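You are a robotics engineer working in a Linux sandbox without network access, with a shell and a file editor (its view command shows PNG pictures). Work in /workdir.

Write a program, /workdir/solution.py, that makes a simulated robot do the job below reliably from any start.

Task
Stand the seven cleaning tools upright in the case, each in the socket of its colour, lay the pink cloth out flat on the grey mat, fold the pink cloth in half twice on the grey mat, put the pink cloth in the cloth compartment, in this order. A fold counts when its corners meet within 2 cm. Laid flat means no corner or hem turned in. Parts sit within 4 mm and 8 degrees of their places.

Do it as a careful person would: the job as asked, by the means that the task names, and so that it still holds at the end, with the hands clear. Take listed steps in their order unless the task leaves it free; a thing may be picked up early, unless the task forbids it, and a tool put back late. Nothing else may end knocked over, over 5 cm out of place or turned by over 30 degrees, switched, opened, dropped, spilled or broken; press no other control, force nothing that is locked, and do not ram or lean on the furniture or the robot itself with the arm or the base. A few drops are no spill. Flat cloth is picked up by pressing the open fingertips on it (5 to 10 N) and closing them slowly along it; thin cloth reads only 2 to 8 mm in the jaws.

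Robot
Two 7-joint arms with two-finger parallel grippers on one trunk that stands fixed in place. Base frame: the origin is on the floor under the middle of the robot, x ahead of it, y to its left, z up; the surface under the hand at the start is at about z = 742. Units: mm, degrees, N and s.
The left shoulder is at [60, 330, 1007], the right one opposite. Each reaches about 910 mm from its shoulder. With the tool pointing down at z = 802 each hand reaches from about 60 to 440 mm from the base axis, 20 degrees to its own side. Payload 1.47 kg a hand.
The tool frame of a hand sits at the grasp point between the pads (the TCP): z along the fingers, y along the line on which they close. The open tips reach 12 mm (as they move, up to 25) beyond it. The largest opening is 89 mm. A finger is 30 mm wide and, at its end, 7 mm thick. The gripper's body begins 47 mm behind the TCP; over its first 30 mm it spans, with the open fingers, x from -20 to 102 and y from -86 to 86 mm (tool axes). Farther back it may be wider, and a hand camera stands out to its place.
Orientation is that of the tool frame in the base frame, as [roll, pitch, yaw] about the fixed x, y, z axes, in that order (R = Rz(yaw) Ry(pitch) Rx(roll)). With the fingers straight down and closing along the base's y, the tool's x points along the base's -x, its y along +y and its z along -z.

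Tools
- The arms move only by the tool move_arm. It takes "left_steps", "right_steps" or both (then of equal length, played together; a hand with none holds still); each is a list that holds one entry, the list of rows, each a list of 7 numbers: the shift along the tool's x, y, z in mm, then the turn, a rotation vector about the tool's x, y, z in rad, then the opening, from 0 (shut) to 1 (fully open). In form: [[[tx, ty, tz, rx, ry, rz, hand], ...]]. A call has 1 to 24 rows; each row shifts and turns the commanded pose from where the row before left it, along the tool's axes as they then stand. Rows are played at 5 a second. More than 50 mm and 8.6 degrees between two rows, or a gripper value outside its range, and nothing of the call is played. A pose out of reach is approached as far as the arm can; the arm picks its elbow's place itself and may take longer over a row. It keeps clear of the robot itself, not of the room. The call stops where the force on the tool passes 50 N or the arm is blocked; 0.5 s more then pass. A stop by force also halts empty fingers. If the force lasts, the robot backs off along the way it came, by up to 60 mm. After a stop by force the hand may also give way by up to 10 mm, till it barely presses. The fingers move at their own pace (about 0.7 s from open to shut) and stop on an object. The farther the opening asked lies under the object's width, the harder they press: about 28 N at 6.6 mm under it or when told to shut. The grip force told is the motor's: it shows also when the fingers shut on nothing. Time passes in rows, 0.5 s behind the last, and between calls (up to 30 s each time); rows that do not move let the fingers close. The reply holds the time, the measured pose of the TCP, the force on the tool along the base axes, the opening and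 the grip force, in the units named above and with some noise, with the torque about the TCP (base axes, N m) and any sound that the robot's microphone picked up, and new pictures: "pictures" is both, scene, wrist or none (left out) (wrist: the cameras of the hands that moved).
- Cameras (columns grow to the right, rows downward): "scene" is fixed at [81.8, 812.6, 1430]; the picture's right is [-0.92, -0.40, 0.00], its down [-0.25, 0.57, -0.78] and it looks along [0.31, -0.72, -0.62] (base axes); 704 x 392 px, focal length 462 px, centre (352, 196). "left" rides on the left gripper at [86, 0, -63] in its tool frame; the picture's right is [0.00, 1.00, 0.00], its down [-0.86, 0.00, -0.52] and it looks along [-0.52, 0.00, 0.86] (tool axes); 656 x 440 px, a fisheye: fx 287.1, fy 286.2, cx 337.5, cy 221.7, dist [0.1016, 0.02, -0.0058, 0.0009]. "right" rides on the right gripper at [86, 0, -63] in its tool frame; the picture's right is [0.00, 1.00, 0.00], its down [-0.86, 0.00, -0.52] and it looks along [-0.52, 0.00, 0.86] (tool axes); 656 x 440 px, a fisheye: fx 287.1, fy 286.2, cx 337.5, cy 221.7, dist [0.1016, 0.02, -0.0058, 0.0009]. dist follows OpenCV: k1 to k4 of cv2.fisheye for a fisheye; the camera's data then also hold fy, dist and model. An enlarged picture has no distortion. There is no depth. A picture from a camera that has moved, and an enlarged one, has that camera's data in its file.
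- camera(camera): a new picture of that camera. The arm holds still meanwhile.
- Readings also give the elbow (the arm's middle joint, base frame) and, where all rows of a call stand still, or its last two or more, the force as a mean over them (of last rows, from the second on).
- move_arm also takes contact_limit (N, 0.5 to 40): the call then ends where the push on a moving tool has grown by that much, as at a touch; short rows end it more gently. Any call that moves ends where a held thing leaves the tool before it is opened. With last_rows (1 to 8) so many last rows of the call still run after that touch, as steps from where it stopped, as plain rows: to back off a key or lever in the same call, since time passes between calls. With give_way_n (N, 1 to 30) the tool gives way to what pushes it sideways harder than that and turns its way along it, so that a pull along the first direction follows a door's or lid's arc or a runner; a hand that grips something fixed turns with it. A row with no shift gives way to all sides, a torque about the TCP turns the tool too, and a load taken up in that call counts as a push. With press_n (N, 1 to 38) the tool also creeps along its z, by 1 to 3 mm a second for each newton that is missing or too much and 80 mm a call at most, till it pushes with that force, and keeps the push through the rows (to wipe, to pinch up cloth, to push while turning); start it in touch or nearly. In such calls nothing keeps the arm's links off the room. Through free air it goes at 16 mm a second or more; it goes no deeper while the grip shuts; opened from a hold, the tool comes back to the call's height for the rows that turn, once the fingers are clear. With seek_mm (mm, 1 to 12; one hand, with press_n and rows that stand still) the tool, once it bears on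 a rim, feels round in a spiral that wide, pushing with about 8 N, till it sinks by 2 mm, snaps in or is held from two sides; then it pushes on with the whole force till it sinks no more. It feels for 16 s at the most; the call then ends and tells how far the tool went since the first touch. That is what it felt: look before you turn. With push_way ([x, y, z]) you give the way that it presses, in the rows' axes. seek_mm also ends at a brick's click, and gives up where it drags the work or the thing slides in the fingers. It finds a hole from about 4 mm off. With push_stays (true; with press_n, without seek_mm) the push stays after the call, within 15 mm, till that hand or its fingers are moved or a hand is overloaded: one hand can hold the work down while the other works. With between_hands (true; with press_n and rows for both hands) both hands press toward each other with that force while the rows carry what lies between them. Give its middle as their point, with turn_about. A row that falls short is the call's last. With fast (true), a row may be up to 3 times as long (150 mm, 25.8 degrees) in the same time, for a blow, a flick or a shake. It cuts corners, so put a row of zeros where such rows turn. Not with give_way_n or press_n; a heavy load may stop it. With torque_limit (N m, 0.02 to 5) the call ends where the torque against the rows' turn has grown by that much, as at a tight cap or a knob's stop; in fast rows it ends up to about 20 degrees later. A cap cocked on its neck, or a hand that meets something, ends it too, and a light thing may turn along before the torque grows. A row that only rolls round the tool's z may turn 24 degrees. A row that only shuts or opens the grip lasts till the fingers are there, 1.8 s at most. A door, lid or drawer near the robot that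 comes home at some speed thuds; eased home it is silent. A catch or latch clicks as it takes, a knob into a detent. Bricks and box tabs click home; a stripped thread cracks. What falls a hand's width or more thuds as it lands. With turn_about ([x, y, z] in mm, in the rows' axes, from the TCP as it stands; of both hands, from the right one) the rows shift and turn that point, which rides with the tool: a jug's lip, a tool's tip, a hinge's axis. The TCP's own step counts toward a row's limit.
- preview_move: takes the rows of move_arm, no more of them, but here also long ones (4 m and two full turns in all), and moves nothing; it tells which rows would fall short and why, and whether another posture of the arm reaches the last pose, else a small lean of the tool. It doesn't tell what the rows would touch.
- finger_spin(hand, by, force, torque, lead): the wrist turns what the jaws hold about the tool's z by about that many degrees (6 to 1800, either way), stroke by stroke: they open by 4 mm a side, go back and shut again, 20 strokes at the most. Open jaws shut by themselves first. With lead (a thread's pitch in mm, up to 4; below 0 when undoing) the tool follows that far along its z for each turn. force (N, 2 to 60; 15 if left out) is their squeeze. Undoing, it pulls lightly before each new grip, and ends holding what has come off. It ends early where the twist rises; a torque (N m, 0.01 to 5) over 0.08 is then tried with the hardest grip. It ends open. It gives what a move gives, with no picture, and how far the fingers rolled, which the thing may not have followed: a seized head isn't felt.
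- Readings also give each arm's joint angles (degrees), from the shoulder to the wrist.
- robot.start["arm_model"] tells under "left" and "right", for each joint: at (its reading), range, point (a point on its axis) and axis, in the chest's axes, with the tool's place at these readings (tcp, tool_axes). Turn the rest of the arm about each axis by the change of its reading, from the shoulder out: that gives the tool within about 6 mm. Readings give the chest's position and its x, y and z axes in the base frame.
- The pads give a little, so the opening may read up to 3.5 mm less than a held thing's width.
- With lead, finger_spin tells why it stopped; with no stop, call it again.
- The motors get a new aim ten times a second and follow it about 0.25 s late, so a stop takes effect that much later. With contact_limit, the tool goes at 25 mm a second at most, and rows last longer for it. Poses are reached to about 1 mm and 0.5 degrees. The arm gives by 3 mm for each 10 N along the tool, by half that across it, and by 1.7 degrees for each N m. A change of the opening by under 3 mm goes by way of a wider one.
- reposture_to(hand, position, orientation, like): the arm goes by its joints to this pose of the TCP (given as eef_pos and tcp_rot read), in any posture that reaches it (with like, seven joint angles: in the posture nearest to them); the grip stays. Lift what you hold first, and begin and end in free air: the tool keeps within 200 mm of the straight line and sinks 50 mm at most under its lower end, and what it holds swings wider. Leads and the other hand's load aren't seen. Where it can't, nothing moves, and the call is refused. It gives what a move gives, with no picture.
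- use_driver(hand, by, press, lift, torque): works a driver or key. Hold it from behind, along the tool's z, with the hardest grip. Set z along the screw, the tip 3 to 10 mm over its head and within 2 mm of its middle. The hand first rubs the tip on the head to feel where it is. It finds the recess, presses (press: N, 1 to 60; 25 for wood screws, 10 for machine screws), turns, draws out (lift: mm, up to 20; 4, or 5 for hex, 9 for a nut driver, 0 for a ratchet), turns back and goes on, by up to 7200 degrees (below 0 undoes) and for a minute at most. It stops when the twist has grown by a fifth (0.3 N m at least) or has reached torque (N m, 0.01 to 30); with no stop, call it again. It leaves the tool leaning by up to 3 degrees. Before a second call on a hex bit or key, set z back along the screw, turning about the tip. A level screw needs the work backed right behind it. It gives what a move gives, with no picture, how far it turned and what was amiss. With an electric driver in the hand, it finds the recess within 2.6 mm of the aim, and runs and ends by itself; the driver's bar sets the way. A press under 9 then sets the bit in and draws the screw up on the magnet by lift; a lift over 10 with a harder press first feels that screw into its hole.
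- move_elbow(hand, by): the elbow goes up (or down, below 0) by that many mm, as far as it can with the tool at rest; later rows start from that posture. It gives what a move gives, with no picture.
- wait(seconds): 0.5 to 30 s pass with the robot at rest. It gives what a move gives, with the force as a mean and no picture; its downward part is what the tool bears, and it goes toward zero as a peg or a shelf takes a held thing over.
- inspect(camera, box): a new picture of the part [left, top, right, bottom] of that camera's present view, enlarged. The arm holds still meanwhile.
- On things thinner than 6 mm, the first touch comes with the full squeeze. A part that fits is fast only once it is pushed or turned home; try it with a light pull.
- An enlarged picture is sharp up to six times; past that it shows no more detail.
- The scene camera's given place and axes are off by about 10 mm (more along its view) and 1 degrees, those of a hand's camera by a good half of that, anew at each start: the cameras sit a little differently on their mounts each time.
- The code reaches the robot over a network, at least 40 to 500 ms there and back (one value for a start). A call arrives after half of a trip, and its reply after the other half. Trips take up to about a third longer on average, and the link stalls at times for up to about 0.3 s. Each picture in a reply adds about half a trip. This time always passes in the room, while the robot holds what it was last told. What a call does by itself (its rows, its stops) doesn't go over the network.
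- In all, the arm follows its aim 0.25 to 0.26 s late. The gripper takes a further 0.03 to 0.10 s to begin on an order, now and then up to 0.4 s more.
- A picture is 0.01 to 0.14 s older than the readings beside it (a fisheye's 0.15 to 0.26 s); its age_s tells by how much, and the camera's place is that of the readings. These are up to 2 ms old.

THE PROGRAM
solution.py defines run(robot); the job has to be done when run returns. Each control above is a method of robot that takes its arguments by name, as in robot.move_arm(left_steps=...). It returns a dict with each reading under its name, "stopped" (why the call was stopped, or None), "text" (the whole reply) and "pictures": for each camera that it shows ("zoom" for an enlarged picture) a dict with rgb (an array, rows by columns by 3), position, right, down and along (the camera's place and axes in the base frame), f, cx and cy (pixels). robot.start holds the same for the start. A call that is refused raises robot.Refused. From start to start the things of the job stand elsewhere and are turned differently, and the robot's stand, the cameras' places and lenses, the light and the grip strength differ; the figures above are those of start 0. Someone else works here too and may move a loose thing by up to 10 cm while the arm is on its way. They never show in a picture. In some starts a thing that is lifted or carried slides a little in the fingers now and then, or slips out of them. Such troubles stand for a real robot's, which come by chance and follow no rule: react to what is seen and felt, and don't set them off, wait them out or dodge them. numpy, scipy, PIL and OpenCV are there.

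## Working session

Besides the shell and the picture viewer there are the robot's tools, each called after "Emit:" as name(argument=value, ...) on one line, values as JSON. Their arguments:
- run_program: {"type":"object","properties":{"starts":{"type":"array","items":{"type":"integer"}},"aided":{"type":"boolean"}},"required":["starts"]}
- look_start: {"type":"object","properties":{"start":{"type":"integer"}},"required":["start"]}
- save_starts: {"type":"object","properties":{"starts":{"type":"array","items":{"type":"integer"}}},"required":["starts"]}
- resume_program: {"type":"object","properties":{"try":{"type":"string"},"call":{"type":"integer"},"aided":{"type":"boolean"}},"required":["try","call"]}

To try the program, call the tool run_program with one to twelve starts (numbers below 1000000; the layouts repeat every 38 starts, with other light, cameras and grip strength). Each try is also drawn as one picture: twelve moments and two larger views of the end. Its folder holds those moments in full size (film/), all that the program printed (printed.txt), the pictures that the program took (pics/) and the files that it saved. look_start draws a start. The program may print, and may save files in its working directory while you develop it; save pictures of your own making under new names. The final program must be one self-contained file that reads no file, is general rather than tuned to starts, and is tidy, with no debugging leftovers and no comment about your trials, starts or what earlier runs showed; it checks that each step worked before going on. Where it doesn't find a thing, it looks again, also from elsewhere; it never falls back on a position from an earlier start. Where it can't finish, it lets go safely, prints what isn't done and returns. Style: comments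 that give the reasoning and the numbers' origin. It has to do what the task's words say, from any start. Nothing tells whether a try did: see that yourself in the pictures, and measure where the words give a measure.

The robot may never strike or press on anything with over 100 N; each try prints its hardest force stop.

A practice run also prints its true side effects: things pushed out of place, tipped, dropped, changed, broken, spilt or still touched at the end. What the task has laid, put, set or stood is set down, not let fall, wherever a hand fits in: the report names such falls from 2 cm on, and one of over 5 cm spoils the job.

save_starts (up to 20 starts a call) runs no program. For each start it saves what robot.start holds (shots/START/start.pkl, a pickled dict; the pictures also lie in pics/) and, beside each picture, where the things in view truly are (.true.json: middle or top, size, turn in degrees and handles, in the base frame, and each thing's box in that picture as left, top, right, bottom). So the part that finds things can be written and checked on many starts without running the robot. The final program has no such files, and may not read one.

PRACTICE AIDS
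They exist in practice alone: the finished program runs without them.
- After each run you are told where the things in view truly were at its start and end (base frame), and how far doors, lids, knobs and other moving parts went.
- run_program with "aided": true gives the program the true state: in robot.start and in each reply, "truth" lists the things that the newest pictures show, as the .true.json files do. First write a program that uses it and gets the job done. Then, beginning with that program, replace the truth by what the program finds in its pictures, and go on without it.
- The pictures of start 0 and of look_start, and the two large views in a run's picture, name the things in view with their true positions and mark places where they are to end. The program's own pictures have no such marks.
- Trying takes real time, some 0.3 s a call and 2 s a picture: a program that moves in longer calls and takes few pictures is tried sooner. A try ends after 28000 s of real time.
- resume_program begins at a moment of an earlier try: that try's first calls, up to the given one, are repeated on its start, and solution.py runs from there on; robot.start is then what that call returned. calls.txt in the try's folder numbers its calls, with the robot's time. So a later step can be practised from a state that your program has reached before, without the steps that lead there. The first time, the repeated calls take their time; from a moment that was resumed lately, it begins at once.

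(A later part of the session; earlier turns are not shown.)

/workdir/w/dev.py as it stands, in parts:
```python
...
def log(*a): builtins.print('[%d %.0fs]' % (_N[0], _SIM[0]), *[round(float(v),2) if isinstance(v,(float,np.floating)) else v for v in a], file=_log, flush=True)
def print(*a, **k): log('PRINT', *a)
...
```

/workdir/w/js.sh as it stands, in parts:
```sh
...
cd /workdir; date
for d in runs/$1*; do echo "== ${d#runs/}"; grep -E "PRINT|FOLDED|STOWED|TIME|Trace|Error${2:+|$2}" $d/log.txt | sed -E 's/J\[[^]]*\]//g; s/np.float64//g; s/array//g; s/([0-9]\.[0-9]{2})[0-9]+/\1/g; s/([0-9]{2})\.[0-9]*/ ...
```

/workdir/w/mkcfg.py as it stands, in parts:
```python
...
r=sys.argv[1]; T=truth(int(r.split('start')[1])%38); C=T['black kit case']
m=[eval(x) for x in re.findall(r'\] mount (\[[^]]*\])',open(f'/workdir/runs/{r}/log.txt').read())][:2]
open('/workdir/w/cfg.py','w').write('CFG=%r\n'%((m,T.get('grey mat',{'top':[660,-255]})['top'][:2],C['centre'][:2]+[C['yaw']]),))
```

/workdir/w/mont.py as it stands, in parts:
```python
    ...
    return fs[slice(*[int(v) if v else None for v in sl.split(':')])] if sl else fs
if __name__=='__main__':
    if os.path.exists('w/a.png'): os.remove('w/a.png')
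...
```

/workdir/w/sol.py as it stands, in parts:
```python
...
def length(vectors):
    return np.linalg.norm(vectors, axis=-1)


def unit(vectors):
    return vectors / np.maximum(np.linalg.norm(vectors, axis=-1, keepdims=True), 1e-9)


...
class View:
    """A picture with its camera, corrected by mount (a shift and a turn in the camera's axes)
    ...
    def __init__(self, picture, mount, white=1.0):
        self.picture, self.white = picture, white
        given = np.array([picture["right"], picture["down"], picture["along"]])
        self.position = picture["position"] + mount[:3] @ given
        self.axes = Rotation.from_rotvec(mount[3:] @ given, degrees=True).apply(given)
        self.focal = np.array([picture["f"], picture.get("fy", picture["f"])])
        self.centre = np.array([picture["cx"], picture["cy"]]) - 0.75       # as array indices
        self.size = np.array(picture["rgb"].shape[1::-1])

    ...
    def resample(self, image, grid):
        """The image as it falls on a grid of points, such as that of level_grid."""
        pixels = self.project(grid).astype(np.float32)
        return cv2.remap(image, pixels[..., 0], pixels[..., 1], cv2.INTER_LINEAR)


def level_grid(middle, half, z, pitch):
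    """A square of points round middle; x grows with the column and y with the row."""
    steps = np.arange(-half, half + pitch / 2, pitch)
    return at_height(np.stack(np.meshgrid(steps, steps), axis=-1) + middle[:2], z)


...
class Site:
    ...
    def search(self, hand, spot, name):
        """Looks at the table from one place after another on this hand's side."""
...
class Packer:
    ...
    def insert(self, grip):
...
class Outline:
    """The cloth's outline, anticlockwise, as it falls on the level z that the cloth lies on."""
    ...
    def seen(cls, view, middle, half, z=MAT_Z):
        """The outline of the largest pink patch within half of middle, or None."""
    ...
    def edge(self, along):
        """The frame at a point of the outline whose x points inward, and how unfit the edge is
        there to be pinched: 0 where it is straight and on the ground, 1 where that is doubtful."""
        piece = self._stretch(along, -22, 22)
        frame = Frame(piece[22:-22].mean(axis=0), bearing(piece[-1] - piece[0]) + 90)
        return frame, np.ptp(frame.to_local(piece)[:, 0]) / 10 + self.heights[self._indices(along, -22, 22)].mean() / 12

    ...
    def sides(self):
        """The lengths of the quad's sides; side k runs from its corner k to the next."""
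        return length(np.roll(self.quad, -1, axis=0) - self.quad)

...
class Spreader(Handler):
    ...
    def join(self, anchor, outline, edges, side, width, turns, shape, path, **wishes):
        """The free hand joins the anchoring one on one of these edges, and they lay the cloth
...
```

View /workdir/w/a.png

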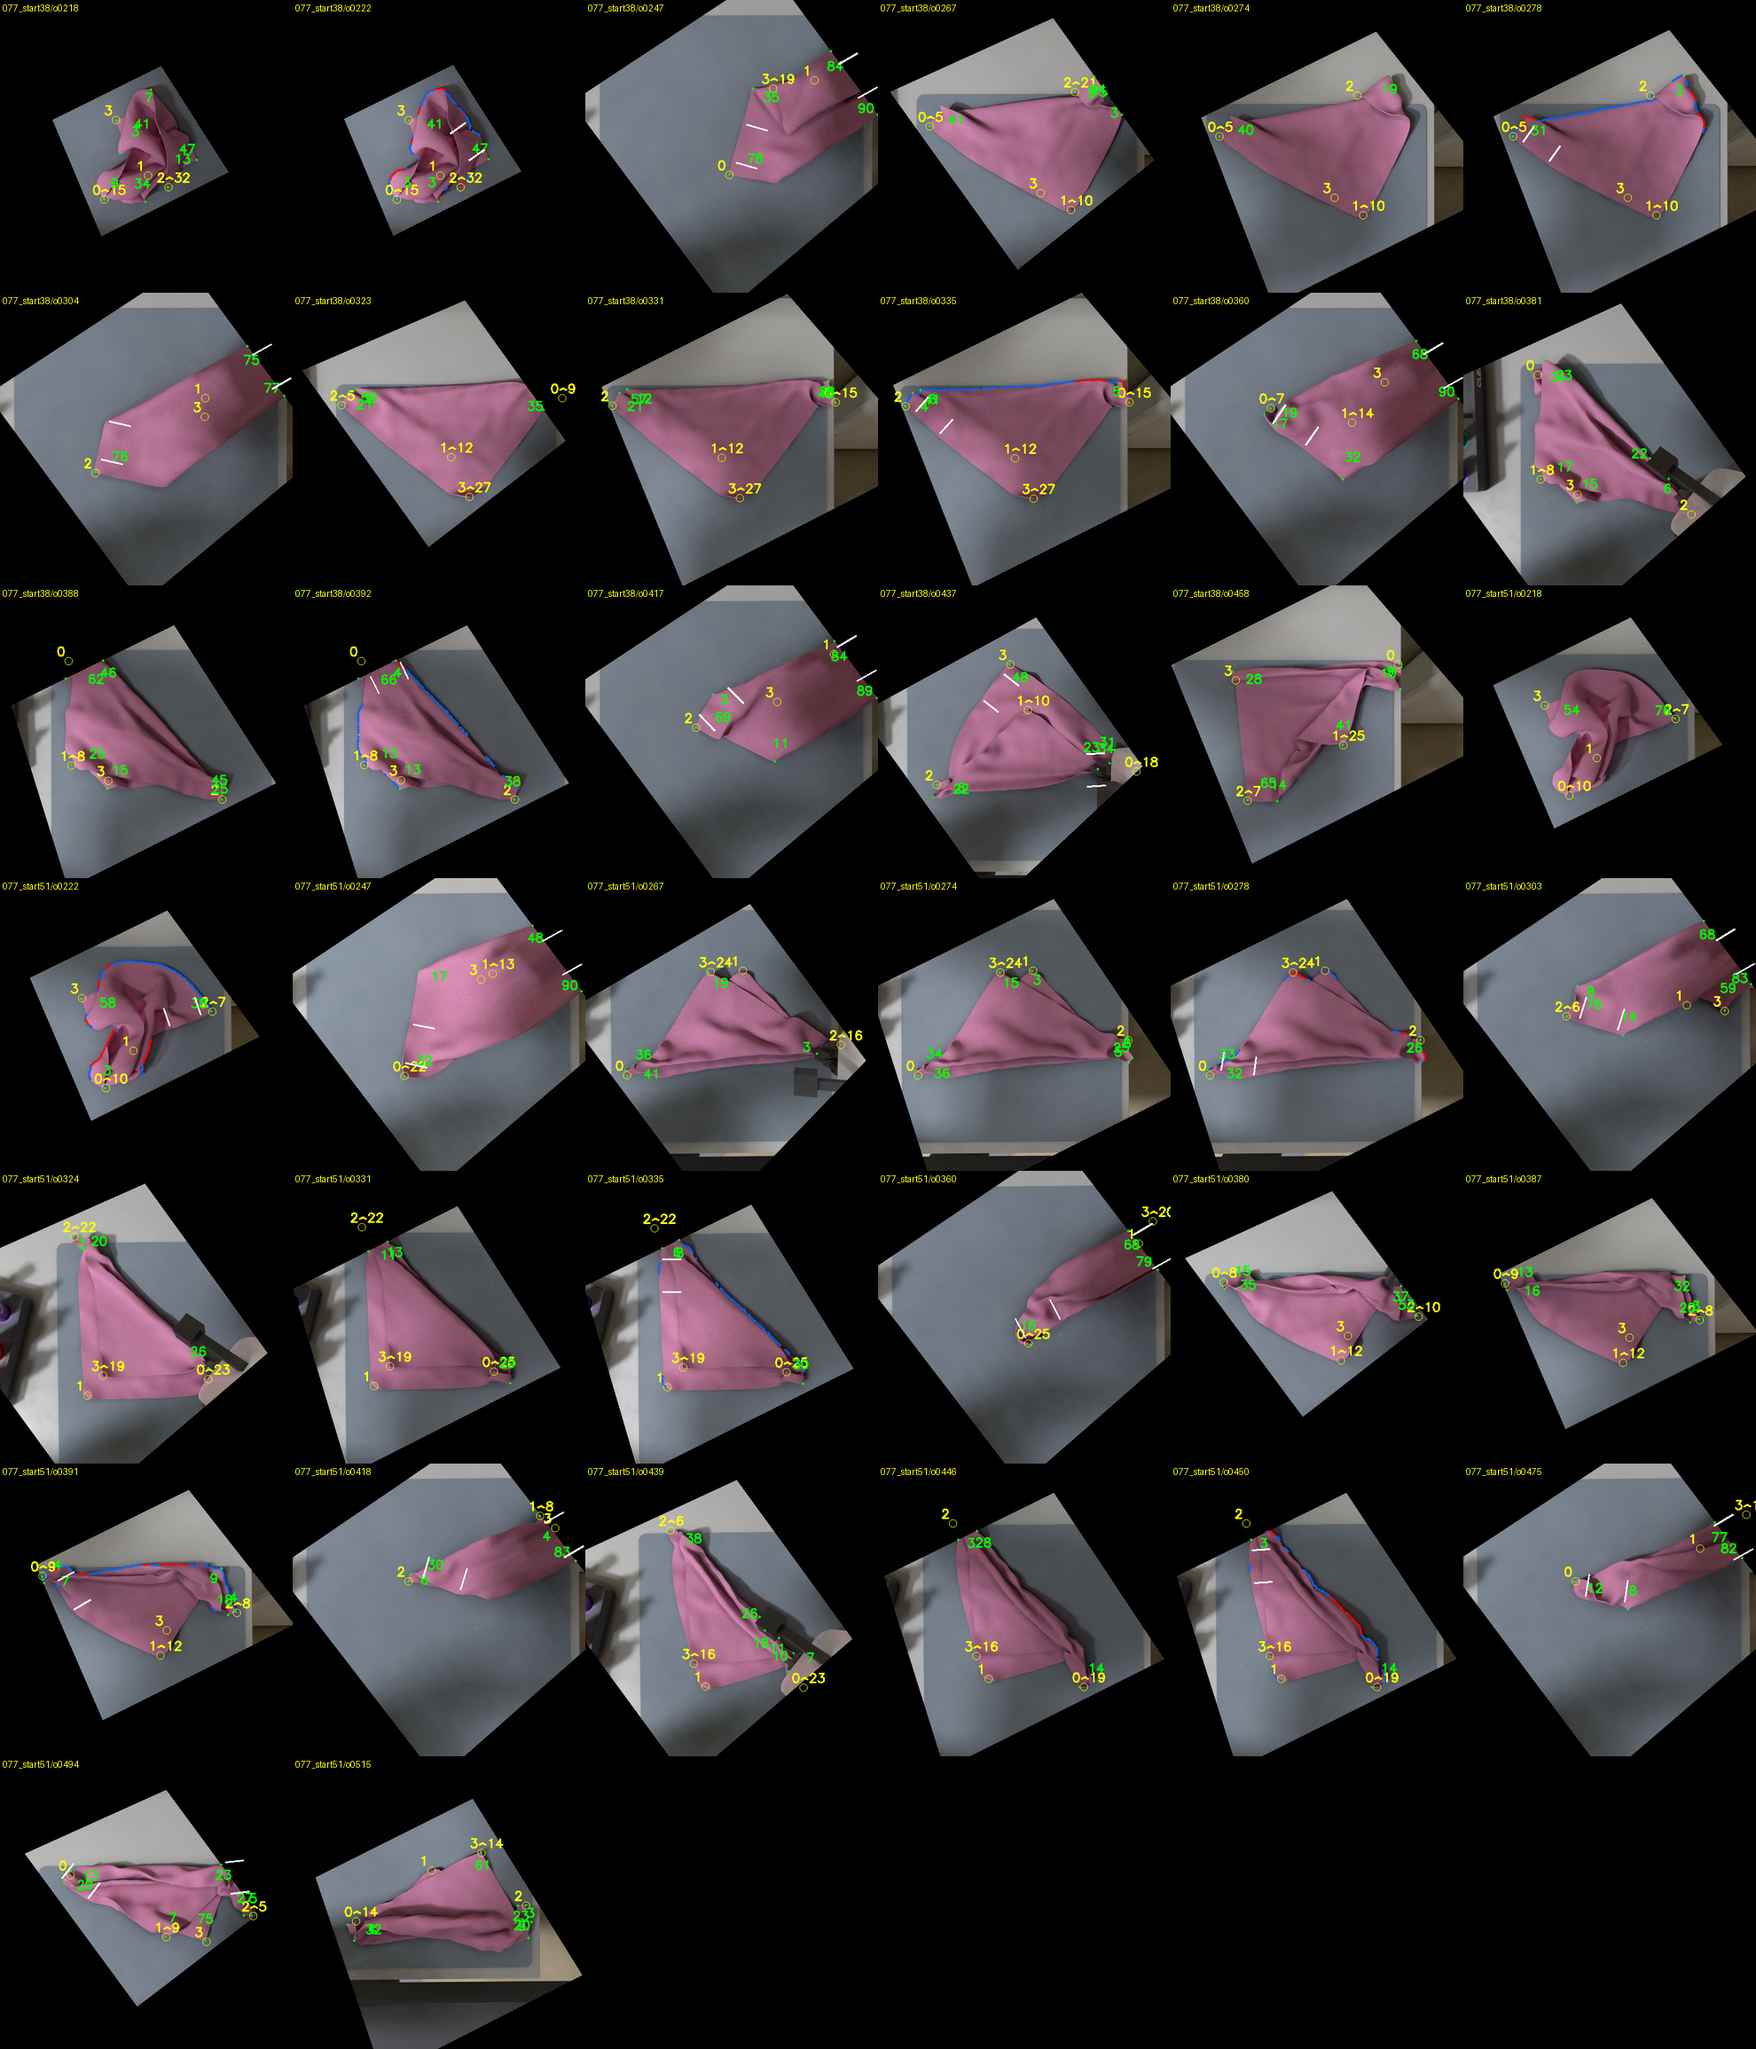

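```bash
cd /workdir; cat > w/t13.py <<'E'
# replay apex views: prints candidate corners
import sys,glob,re,pickle; sys.path.insert(0,'/workdir/w')
import sol; from sol import *
sol.log=lambda *a:None
def load(f):
    d=pickle.load(open(f,'rb')); v=View(dict(d['pic'],rgb=cv2.imdecode(d['png'],1)),np.zeros(6)); v.position,v.axes=d['position'],d['axes']
    return d,v,Outline.seen(v,d['middle'],d['half'],d['z'])
def apexviews(pat):
  for dr in sorted(glob.glob('/workdir/runs/'+pat)):
    L=open(dr+'/log.txt').read().split('\n')
    for i,l in enumerate(L):
        if ' anchor ' in l: who=l.split()[3][0].upper(); way=int(l.split()[4])
        if ' taut 300' in l:
            n=int(l[1:].split()[0]); tip=None; res=[]
            for m in L[i+1:]:
                k=int(m[1:].split()[0]) if m.startswith('[') else n
                g=re.search(who+r' \[([^]]*)\]',m)
                if g and 'outline' not in res: tip=np.array(g.group(1).split(),float)
                if ' outline ' in m:
                    if 'outline' in res: res.append(m.split()[4]); break
                    res.append('outline'); f=dr+'/o%04d.pkl'%k
                if ' apex ' in m: res.append('A')
                if ' taut ' in m: res.append('taut'+m.split()[-1][:3])
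            if 'outline' in res: yield f,tip,way,l.split()[-1][:3],res[1:]
if __name__=='__main__':
  fs=[]
  for f,tip,way,w,res in apexviews(sys.argv[1]):
    d,v,o=load(f); C=d['truth']; fs.append(f[:-3]+'png')
    print(f[18:-4],way,w,res,[ (round(c.promise,2),int(length(tip[:2]-c.at)),round((c.sides@unit(tip[:2]-c.at)).max(),2),round(o.edge(c.along+(1,-1)[np.argmin(c.sides@unit(tip[:2]-c.at))]*46)[1],2),'T%d'%np.argmin(length(C[:,:2]-c.at)) if length(C[:,:2]-c.at).min()<15 else '-') for c in o.corners if 150<length(tip[:2]-c.at)<295][:3].__repr__().replace('np.float64','').replace('(','').replace('),',',').replace(' ',''))
  open('/tmp/fs','w').write(' '.join(fs))
E
python3 w/t13.py '077*'; python3 w/mont.py 6 330 $(cat /tmp/fs)
```

```text
start38/o0267 1 256 ['0.51'] [0.01,282,0.93,1.35,'-')]
start38/o0323 1 303 ['0.55'] []
start38/o0381 1 296 ['0.42'] [0.2,238,0.94,0.23,'T1',0.19,177,0.97,0.61,'T3')]
start38/o0437 -1 250 ['A', 'A', 'taut213', '0.48'] [0.46,229,0.93,0.12,'T3',0.23,266,0.93,0.57,'T2',0.02,273,0.86,1.05,'-')]
start40/o0270 1 287 ['A', 'taut220', '0.75'] [0.76,230,0.99,0.05,'T2',0.17,291,1.0,1.24,'-',0.0,281,0.56,0.99,'-')]
start41/o0263 1 290 ['A', 'taut231', '0.8'] [0.66,252,0.98,0.07,'T2')]
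start43/o0282 1 260 ['A', 'taut224', '0.79'] [0.63,248,0.98,0.03,'T2')]
start49/o0264 1 248 ['A', 'A', 'taut219', '0.57'] [0.79,236,0.98,0.03,'T2',0.46,257,0.98,0.14,'-',0.11,256,0.75,0.17,'T1')]
start49/o0373 1 319 ['0.55'] [0.3,202,1.0,0.22,'T1',0.12,254,0.98,0.17,'T3')]
start51/o0267 -1 305 ['0.41'] [0.18,228,0.95,0.02,'T3')]
start51/o0324 1 267 ['0.45'] []
start51/o0380 1 244 ['0.37'] [0.36,280,0.87,0.41,'T0',0.15,277,1.0,0.89,'T0')]
start51/o0439 1 268 ['0.38'] [0.0,294,0.83,0.62,'T2')]
start51/o0494 1 276 ['A', 'taut259', '0.37'] [0.29,278,0.92,0.18,'T0',0.15,290,0.71,0.76,'-',0.06,161,0.93,0.12,'T1')]
start55/o0260 -1 302 ['A', 'taut222', '0.8'] [0.82,242,0.94,0.05,'T0',0.42,192,1.0,1.02,'T2')]
start55/o0395 1 309 ['0.49'] [0.23,260,0.88,0.1,'T0')]
start55/o0468 1 310 ['A', 'taut238', '0.88'] [0.54,262,0.96,0.18,'T3')]
start58/o0314 -1 284 ['A', 'taut213', '0.83'] [0.31,250,0.99,0.06,'T0',0.0,294,0.94,0.08,'-')]
start60/o0263 1 283 ['A', 'taut219', '0.74'] [0.76,233,0.98,0.04,'T2',0.41,292,0.99,1.05,'-')]
start71/o0263 1 291 ['0.42'] [0.46,160,0.99,0.94,'T1')]
start71/o0319 1 275 ['A', 'taut233', '0.85'] [0.64,254,0.96,0.06,'T0',0.09,294,0.85,0.27,'-')]
start74/o0318 1 265 ['0.46'] [0.78,209,0.98,0.14,'T0',0.12,251,1.0,1.27,'-',0.11,275,1.0,0.68,'-')]
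start74/o0409 1 322 ['A', 'taut244', '0.81'] [0.62,251,0.97,0.18,'T3')]
```

View /workdir/w/a.png

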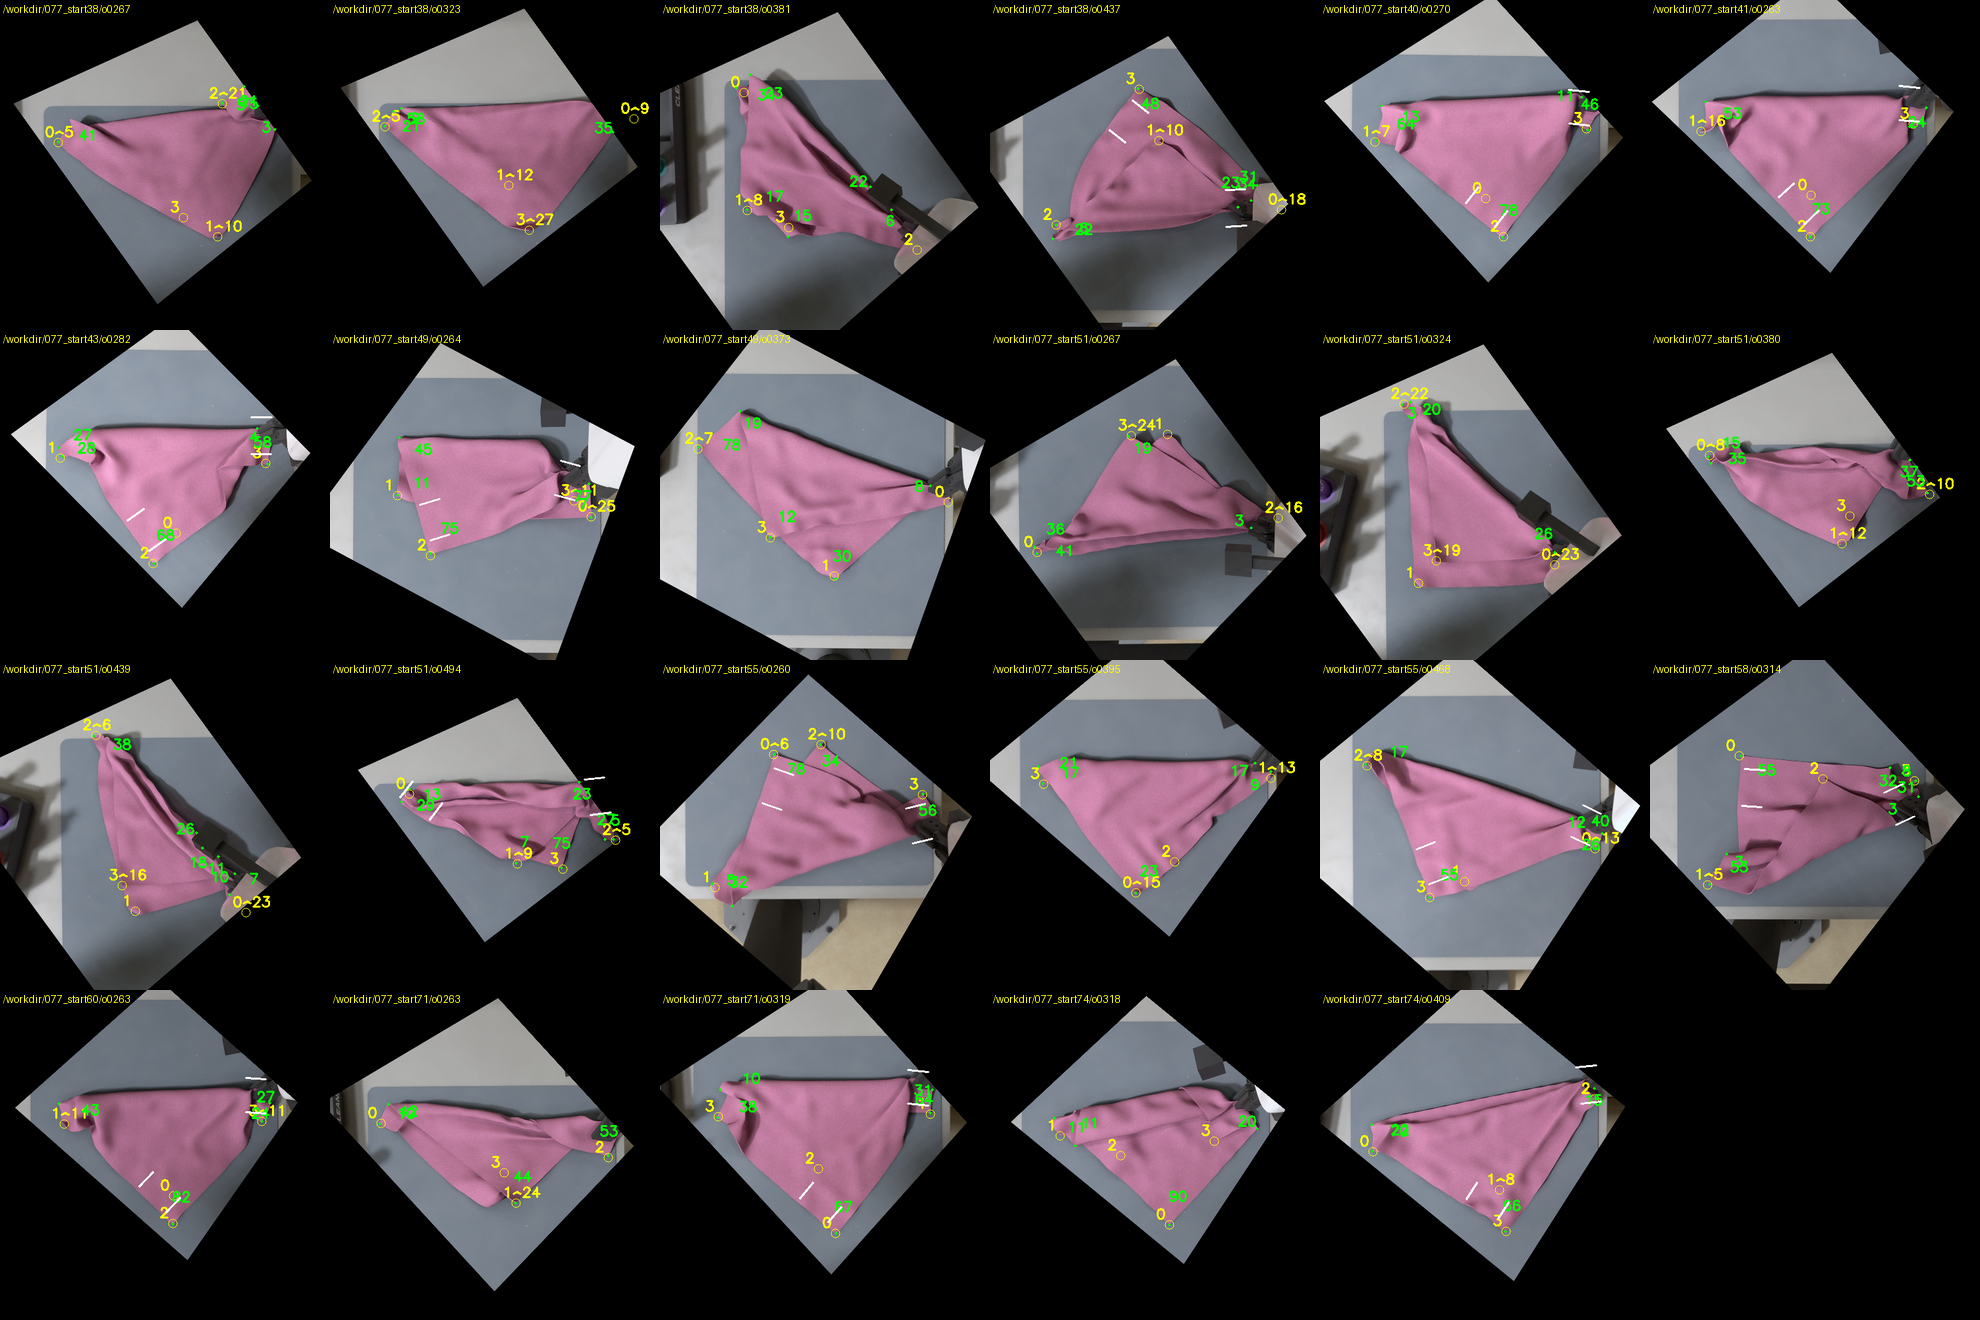

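```bash
cd /workdir; cat > /tmp/a.py <<'E'
import sys; sys.path.insert(0,'/workdir/w')
from t13 import *
ims=[]
for n,k in (('38/o0267',1),('38/o0323',3),('51/o0324',1),('51/o0439',1),('51/o0380',1),('58/o0314',0)):
    d,v,o=load('/workdir/runs/077_start%s.pkl'%n); c=d['truth'][k]; g=level_grid(c,40,742,0.25)
    im=np.ascontiguousarray(np.clip(v.resample(v.rgb,g)*1.8,0,255).astype('u1')[...,::-1])
    for p in o.points[::2]: cv2.circle(im,tuple(((p-c[:2]+40)*4).astype(int).tolist()),0,(0,255,0))
    ims.append(im); print(n,[(round(x.promise,3),round(x.blunt,1),x.runs,int(np.degrees(np.arccos(x.sides[0]@x.sides[1])))) for x in o.corners if length(x.at-c[:2])<20])
cv2.imwrite('/workdir/w/a.png',np.hstack(ims))
E
python3 /tmp/a.py
```

```text
38/o0267 []
38/o0323 []
51/o0324 []
51/o0439 []
51/o0380 []
58/o0314 [(np.float64(0.309), np.float64(1.7), array([141., 221.]), 80)]
```

View /workdir/w/a.png

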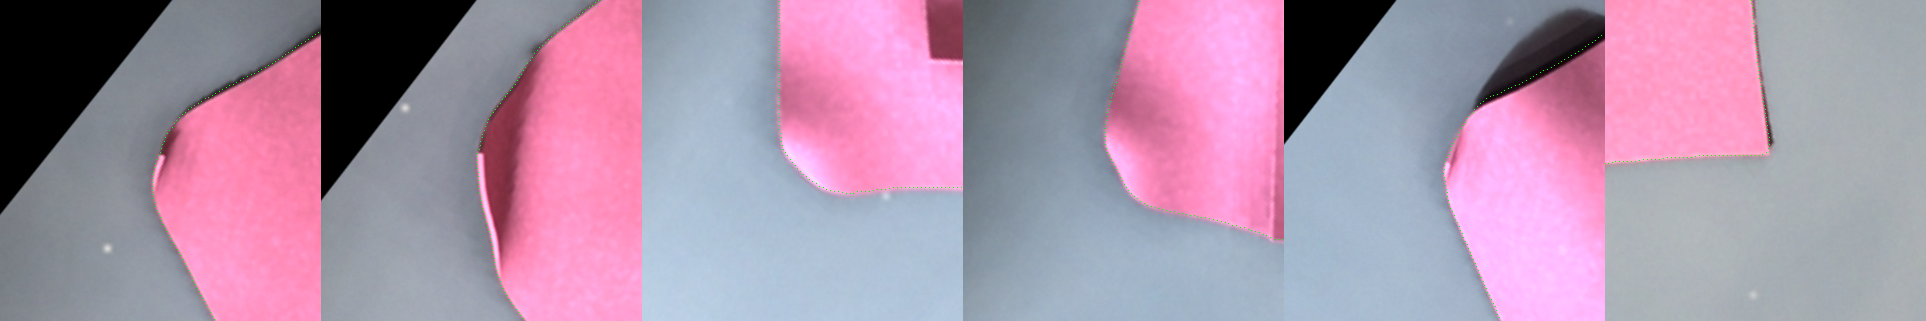

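```bash
cd /workdir; cat > w/t14.py <<'E'
# corners of the sheets accepted as flat
import sys; sys.path.insert(0,'/workdir/w')
from t13 import *
rows=[]
for dr in sorted(glob.glob('/workdir/runs/'+sys.argv[1])):
    for l in open(dr+'/log.txt'):
        if re.search(r'\] fold \[',l):
            d,v,o=load(dr+'/o%04d.pkl'%int(l[1:].split()[0])); ims=[]
            for c,h in [(d['truth'].mean(0),170)]+[(c,30) for c in d['truth']]:
                g=level_grid(c,h,742,h/95); ims.append(np.clip(v.resample(v.rgb,g)*1.4,0,255).astype('u1').transpose(1,0,2)[::-1,::-1,::-1])
            im=np.ascontiguousarray(np.hstack(ims)); cv2.putText(im,dr[-3:]+str((d['truth'][:,2]-742).astype(int)),(2,15),0,.5,(0,255,255)); rows.append(im)
if len(rows)%2: rows.append(0*rows[0])
cv2.imwrite('/workdir/w/a.png',np.vstack([np.hstack(rows[i:i+2]) for i in range(0,len(rows),2)]))
E
python3 w/t14.py '077*'; for s in 40 41 43 55 58 60 71 74; do echo $s; grep -A32 -E '\] fold \[' runs/077_start$s/log.txt | grep -E 'fold |pinched|max' | cut -d']' -f2- | cut -c1-110 | sed 's/  */ /g; s/, /,/g' | tr '\n' ';'; echo; done
```

```text
40
 fold [-52. -76.5] 180 1 [12,12] 6.0; pinched l 4.0 corner [ -24.1 -105.9 12.9]; pinched r 3.9 corner [ -24. -105.2 23.7]; ONCE max 3 [[112,137,4],[113,-141,1],[111,-139,3],[110,135,5]] top 24.0; ONCE max 3 [[110,138,-2],[111,-141,1],[110,-139,3],[109,136,-1]] top 26.0; FOLDED max 3 [[-162,-214,-5],[-163,64,1],[-162,62,3],[-161,-212,-3]] top 14.0;
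41
 fold [-52. -76.5] 180 1 [12,12] 15.0; pinched l 3.0 corner [ -26.2 -105.6 13.8]; pinched r 2.4 corner [ -22.5 -103.3 20.5]; ONCE max 10 [[115,135,1],[106,-142,1],[106,-138,3],[105,135,4]] top 28.0; ONCE max 12 [[113,134,-7],[108,-141,1],[109,-136,2],[102,135,-2]] top 28.0; FOLDED max 12 [[-166,-209,-8],[-160,65,1],[-160,60,3],[-155,-212,-4]] top 15.0;
43
 fold [-52. -76.5] 180 1 [12,12] 15.0; pinched l 3.2 corner [-27.7 102.4 22.5]; pinched r 2.7 corner [ -20.8 -101.9 25.7]; ONCE max 8 [[112,137,1],[107,-139,1],[107,-142,2],[106,131,3]] top 28.0; ONCE max 10 [[106,136,-12],[107,-137,1],[104,-140,1],[100,132,-4]] top 28.0; FOLDED max 10 [[-158,-212,-13],[-159,60,1],[-156,63,1],[-153,-209,-4]] top 13.0;
55
 fold [-52. -76.5] 180 1 [11,11] 9.0; pinched l 8.6 corner [-15.3 97.9 15. ]; pinched r 3.2 corner [-27.9 103.3 23.9]; ONCE max 20 [[118,-135,1],[101,-129,11],[112,139,3],[111,140,1]] top 31.0; ONCE max 20 [[119,-136,1],[102,-130,11],[109,138,-8],[107,140,-9]] top 28.0; FOLDED max 20 [[-172,60,1],[-155,54,11],[-162,-212,-11],[-160,-214,-13]] top 24.0;
58
 fold [-52. -76.5] 180 1 [12,12] 6.0; pinched l 3.8 corner [ -29.6 -102.6 19.5]; pinched r 4.2 corner [-23.5 101. 23.7]; ONCE max 7 [[110,-138,1],[112,-139,8],[111,140,1],[106,139,1]] top 30.0; ONCE max 7 [[107,-140,1],[109,-140,8],[109,137,-6],[104,135,-9]] top 31.0; FOLDED max 7 [[-159,64,1],[-161,64,8],[-161,-213,-6],[-156,-211,-9]] top 25.0;
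60
 fold [-52. -76.5] 180 1 [12,12] 30.0; pinched l 3.4 corner [-14.5 -95.9 16.2]; pinched r 3.5 corner [ -23.7 -104.8 24.4]; ONCE max 5 [[111,137,4],[109,-137,1],[109,-140,6],[109,133,5]] top 30.0; ONCE max 5 [[109,138,-5],[111,-136,1],[111,-138,6],[107,134,-3]] top 28.0; FOLDED max 6 [[-161,-214,-7],[-163,60,1],[-163,63,6],[-158,-210,-3]] top 14.0;
71
 fold [-52. -76.5] 180 1 [12,12] 6.0; pinched l 2.3 corner [ -21. -103.3 14.8]; pinched r 3.2 corner [-24.7 -97.6 13.9]; ONCE max 12 [[110,-138,2],[103,134,14],[99,141,5],[112,-134,1]] top 31.0; ONCE max 11 [[111,-137,2],[102,136,9],[98,141,-1],[113,-133,1]] top 32.0; FOLDED max 17 [[-159,58,2],[-155,-217,4],[-152,-218,-13],[-162,54,1]] top 21.0;
74
 fold [-52. -76.5] 180 1 [12,12] 27.0; pinched l 2.6 corner [-37.9 -92.5 19. ]; pinched r 2.2 corner [-13.7 100.9 24.5]; ONCE max 21 [[100,-148,1],[96,118,4],[105,135,13],[104,-139,1]] top 38.0; ONCE max 19 [[103,-145,1],[93,123,0],[103,138,8],[107,-137,1]] top 39.0; FOLDED max 19 [[-155,68,1],[-145,-200,0],[-156,-215,7],[-159,60,1]] top 19.0;
```

View /workdir/w/a.png

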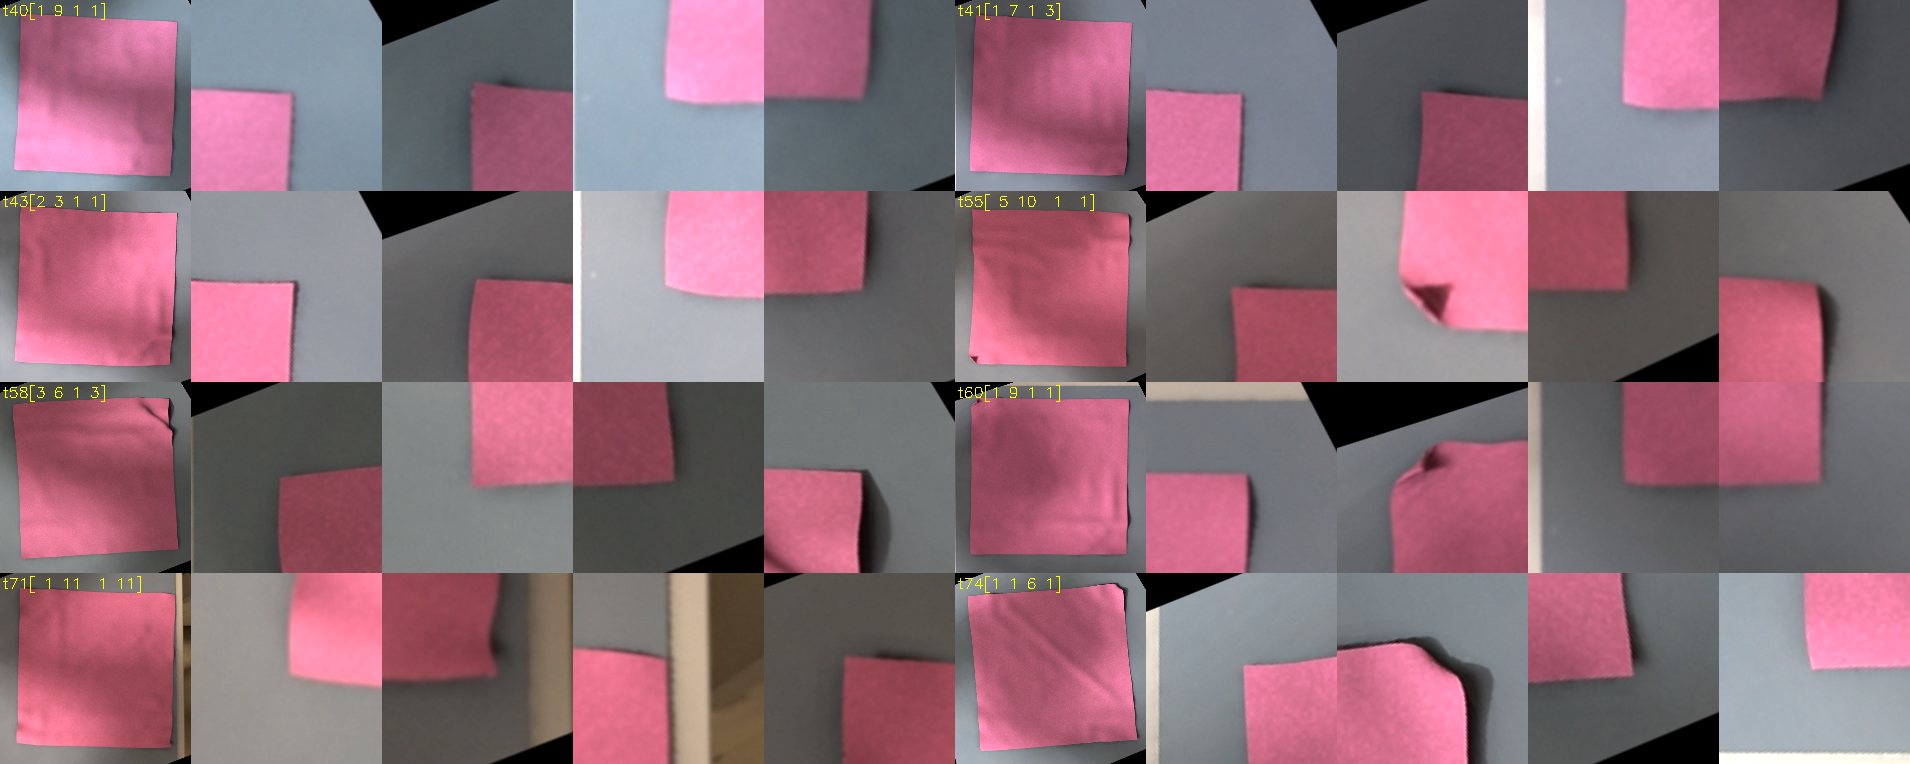

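```bash
cd /workdir; for s in 40 41 43 58 60 71 74; do echo $s $(grep -A42 -E '\] stow -?[0-9]' runs/077_start$s/log.txt | grep -E 'stow |pinched|hang' | cut -d']' -f2- | sed -E 's/np.float64//g; s/[()]//g; s/\.[0-9]+//g; s/  */ /g; s/, /,/g' | tr '\n' ';'); done; python3 w/mont.py 7 280 $(for s in 40 41 43 58 60 71 74; do ls runs/077_start$s/s0*.png | tail -1; done) $(for s in 40 41 43 58 60 71 74; do printf "runs/077_start$s/o%04d.png " $(grep 'stowed?' runs/077_start$s/log.txt | head -1| cut -c2-4); done)
```

```text
40 stow -49 138 45 1 [0] [0,0,0,0,0,0]; pinched l 4 corner [-1 -0 -0]; hang max 21 [[88,0,320],[91,0,299],[90,0,303],[92,-1,308]] top 326;
41 stow -47 -121 -135 1 [0] [0,0,0,0,0,0]; pinched l 2 corner [-4 -0 -0]; hang max 22 [[92,3,322],[83,2,301],[89,2,308],[95,3,316]] top 334;
43 stow -47 123 45 1 [0] [0,0,0,0,0,0]; pinched l 3 corner [-5. -0 1]; hang max 20 [[82,0,316],[80,0,296],[80,1,308],[82,1,310]] top 326;
58 stow -49 -127 -45 1 [0] [0,0,0,0,0,0]; pinched l 3 corner [-4 -0 -1]; hang max 21 [[82,1,300],[84,1,307],[84,1,312],[92,0,319]] top 326;
60 stow -47 -123 -135 1 [10] [0,0,0,0,6,12]; pinched l 6 corner [-4 -2 -1. ]; hang max 29 [[75,-1,325],[88,-2,298],[80,3,306],[81,-1,310]] top 332;
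71 stow -46 -131 -135 1 [0] [0,0,0,0,0,0]; pinched l 5 corner [-0 0 5. ]; hang max 31 [[84,4,319],[85,0,312],[88,6,331],[85,-1,300]] top 331;
74 stow -47 -144 -45 1 [0] [0,0,0,0,0,0]; pinched l 5 corner [ 5 -1 -4]; hang max 23 [[91,-2,310],[94,-2,326],[96,-1,303],[94,1,304]] top 334;
```

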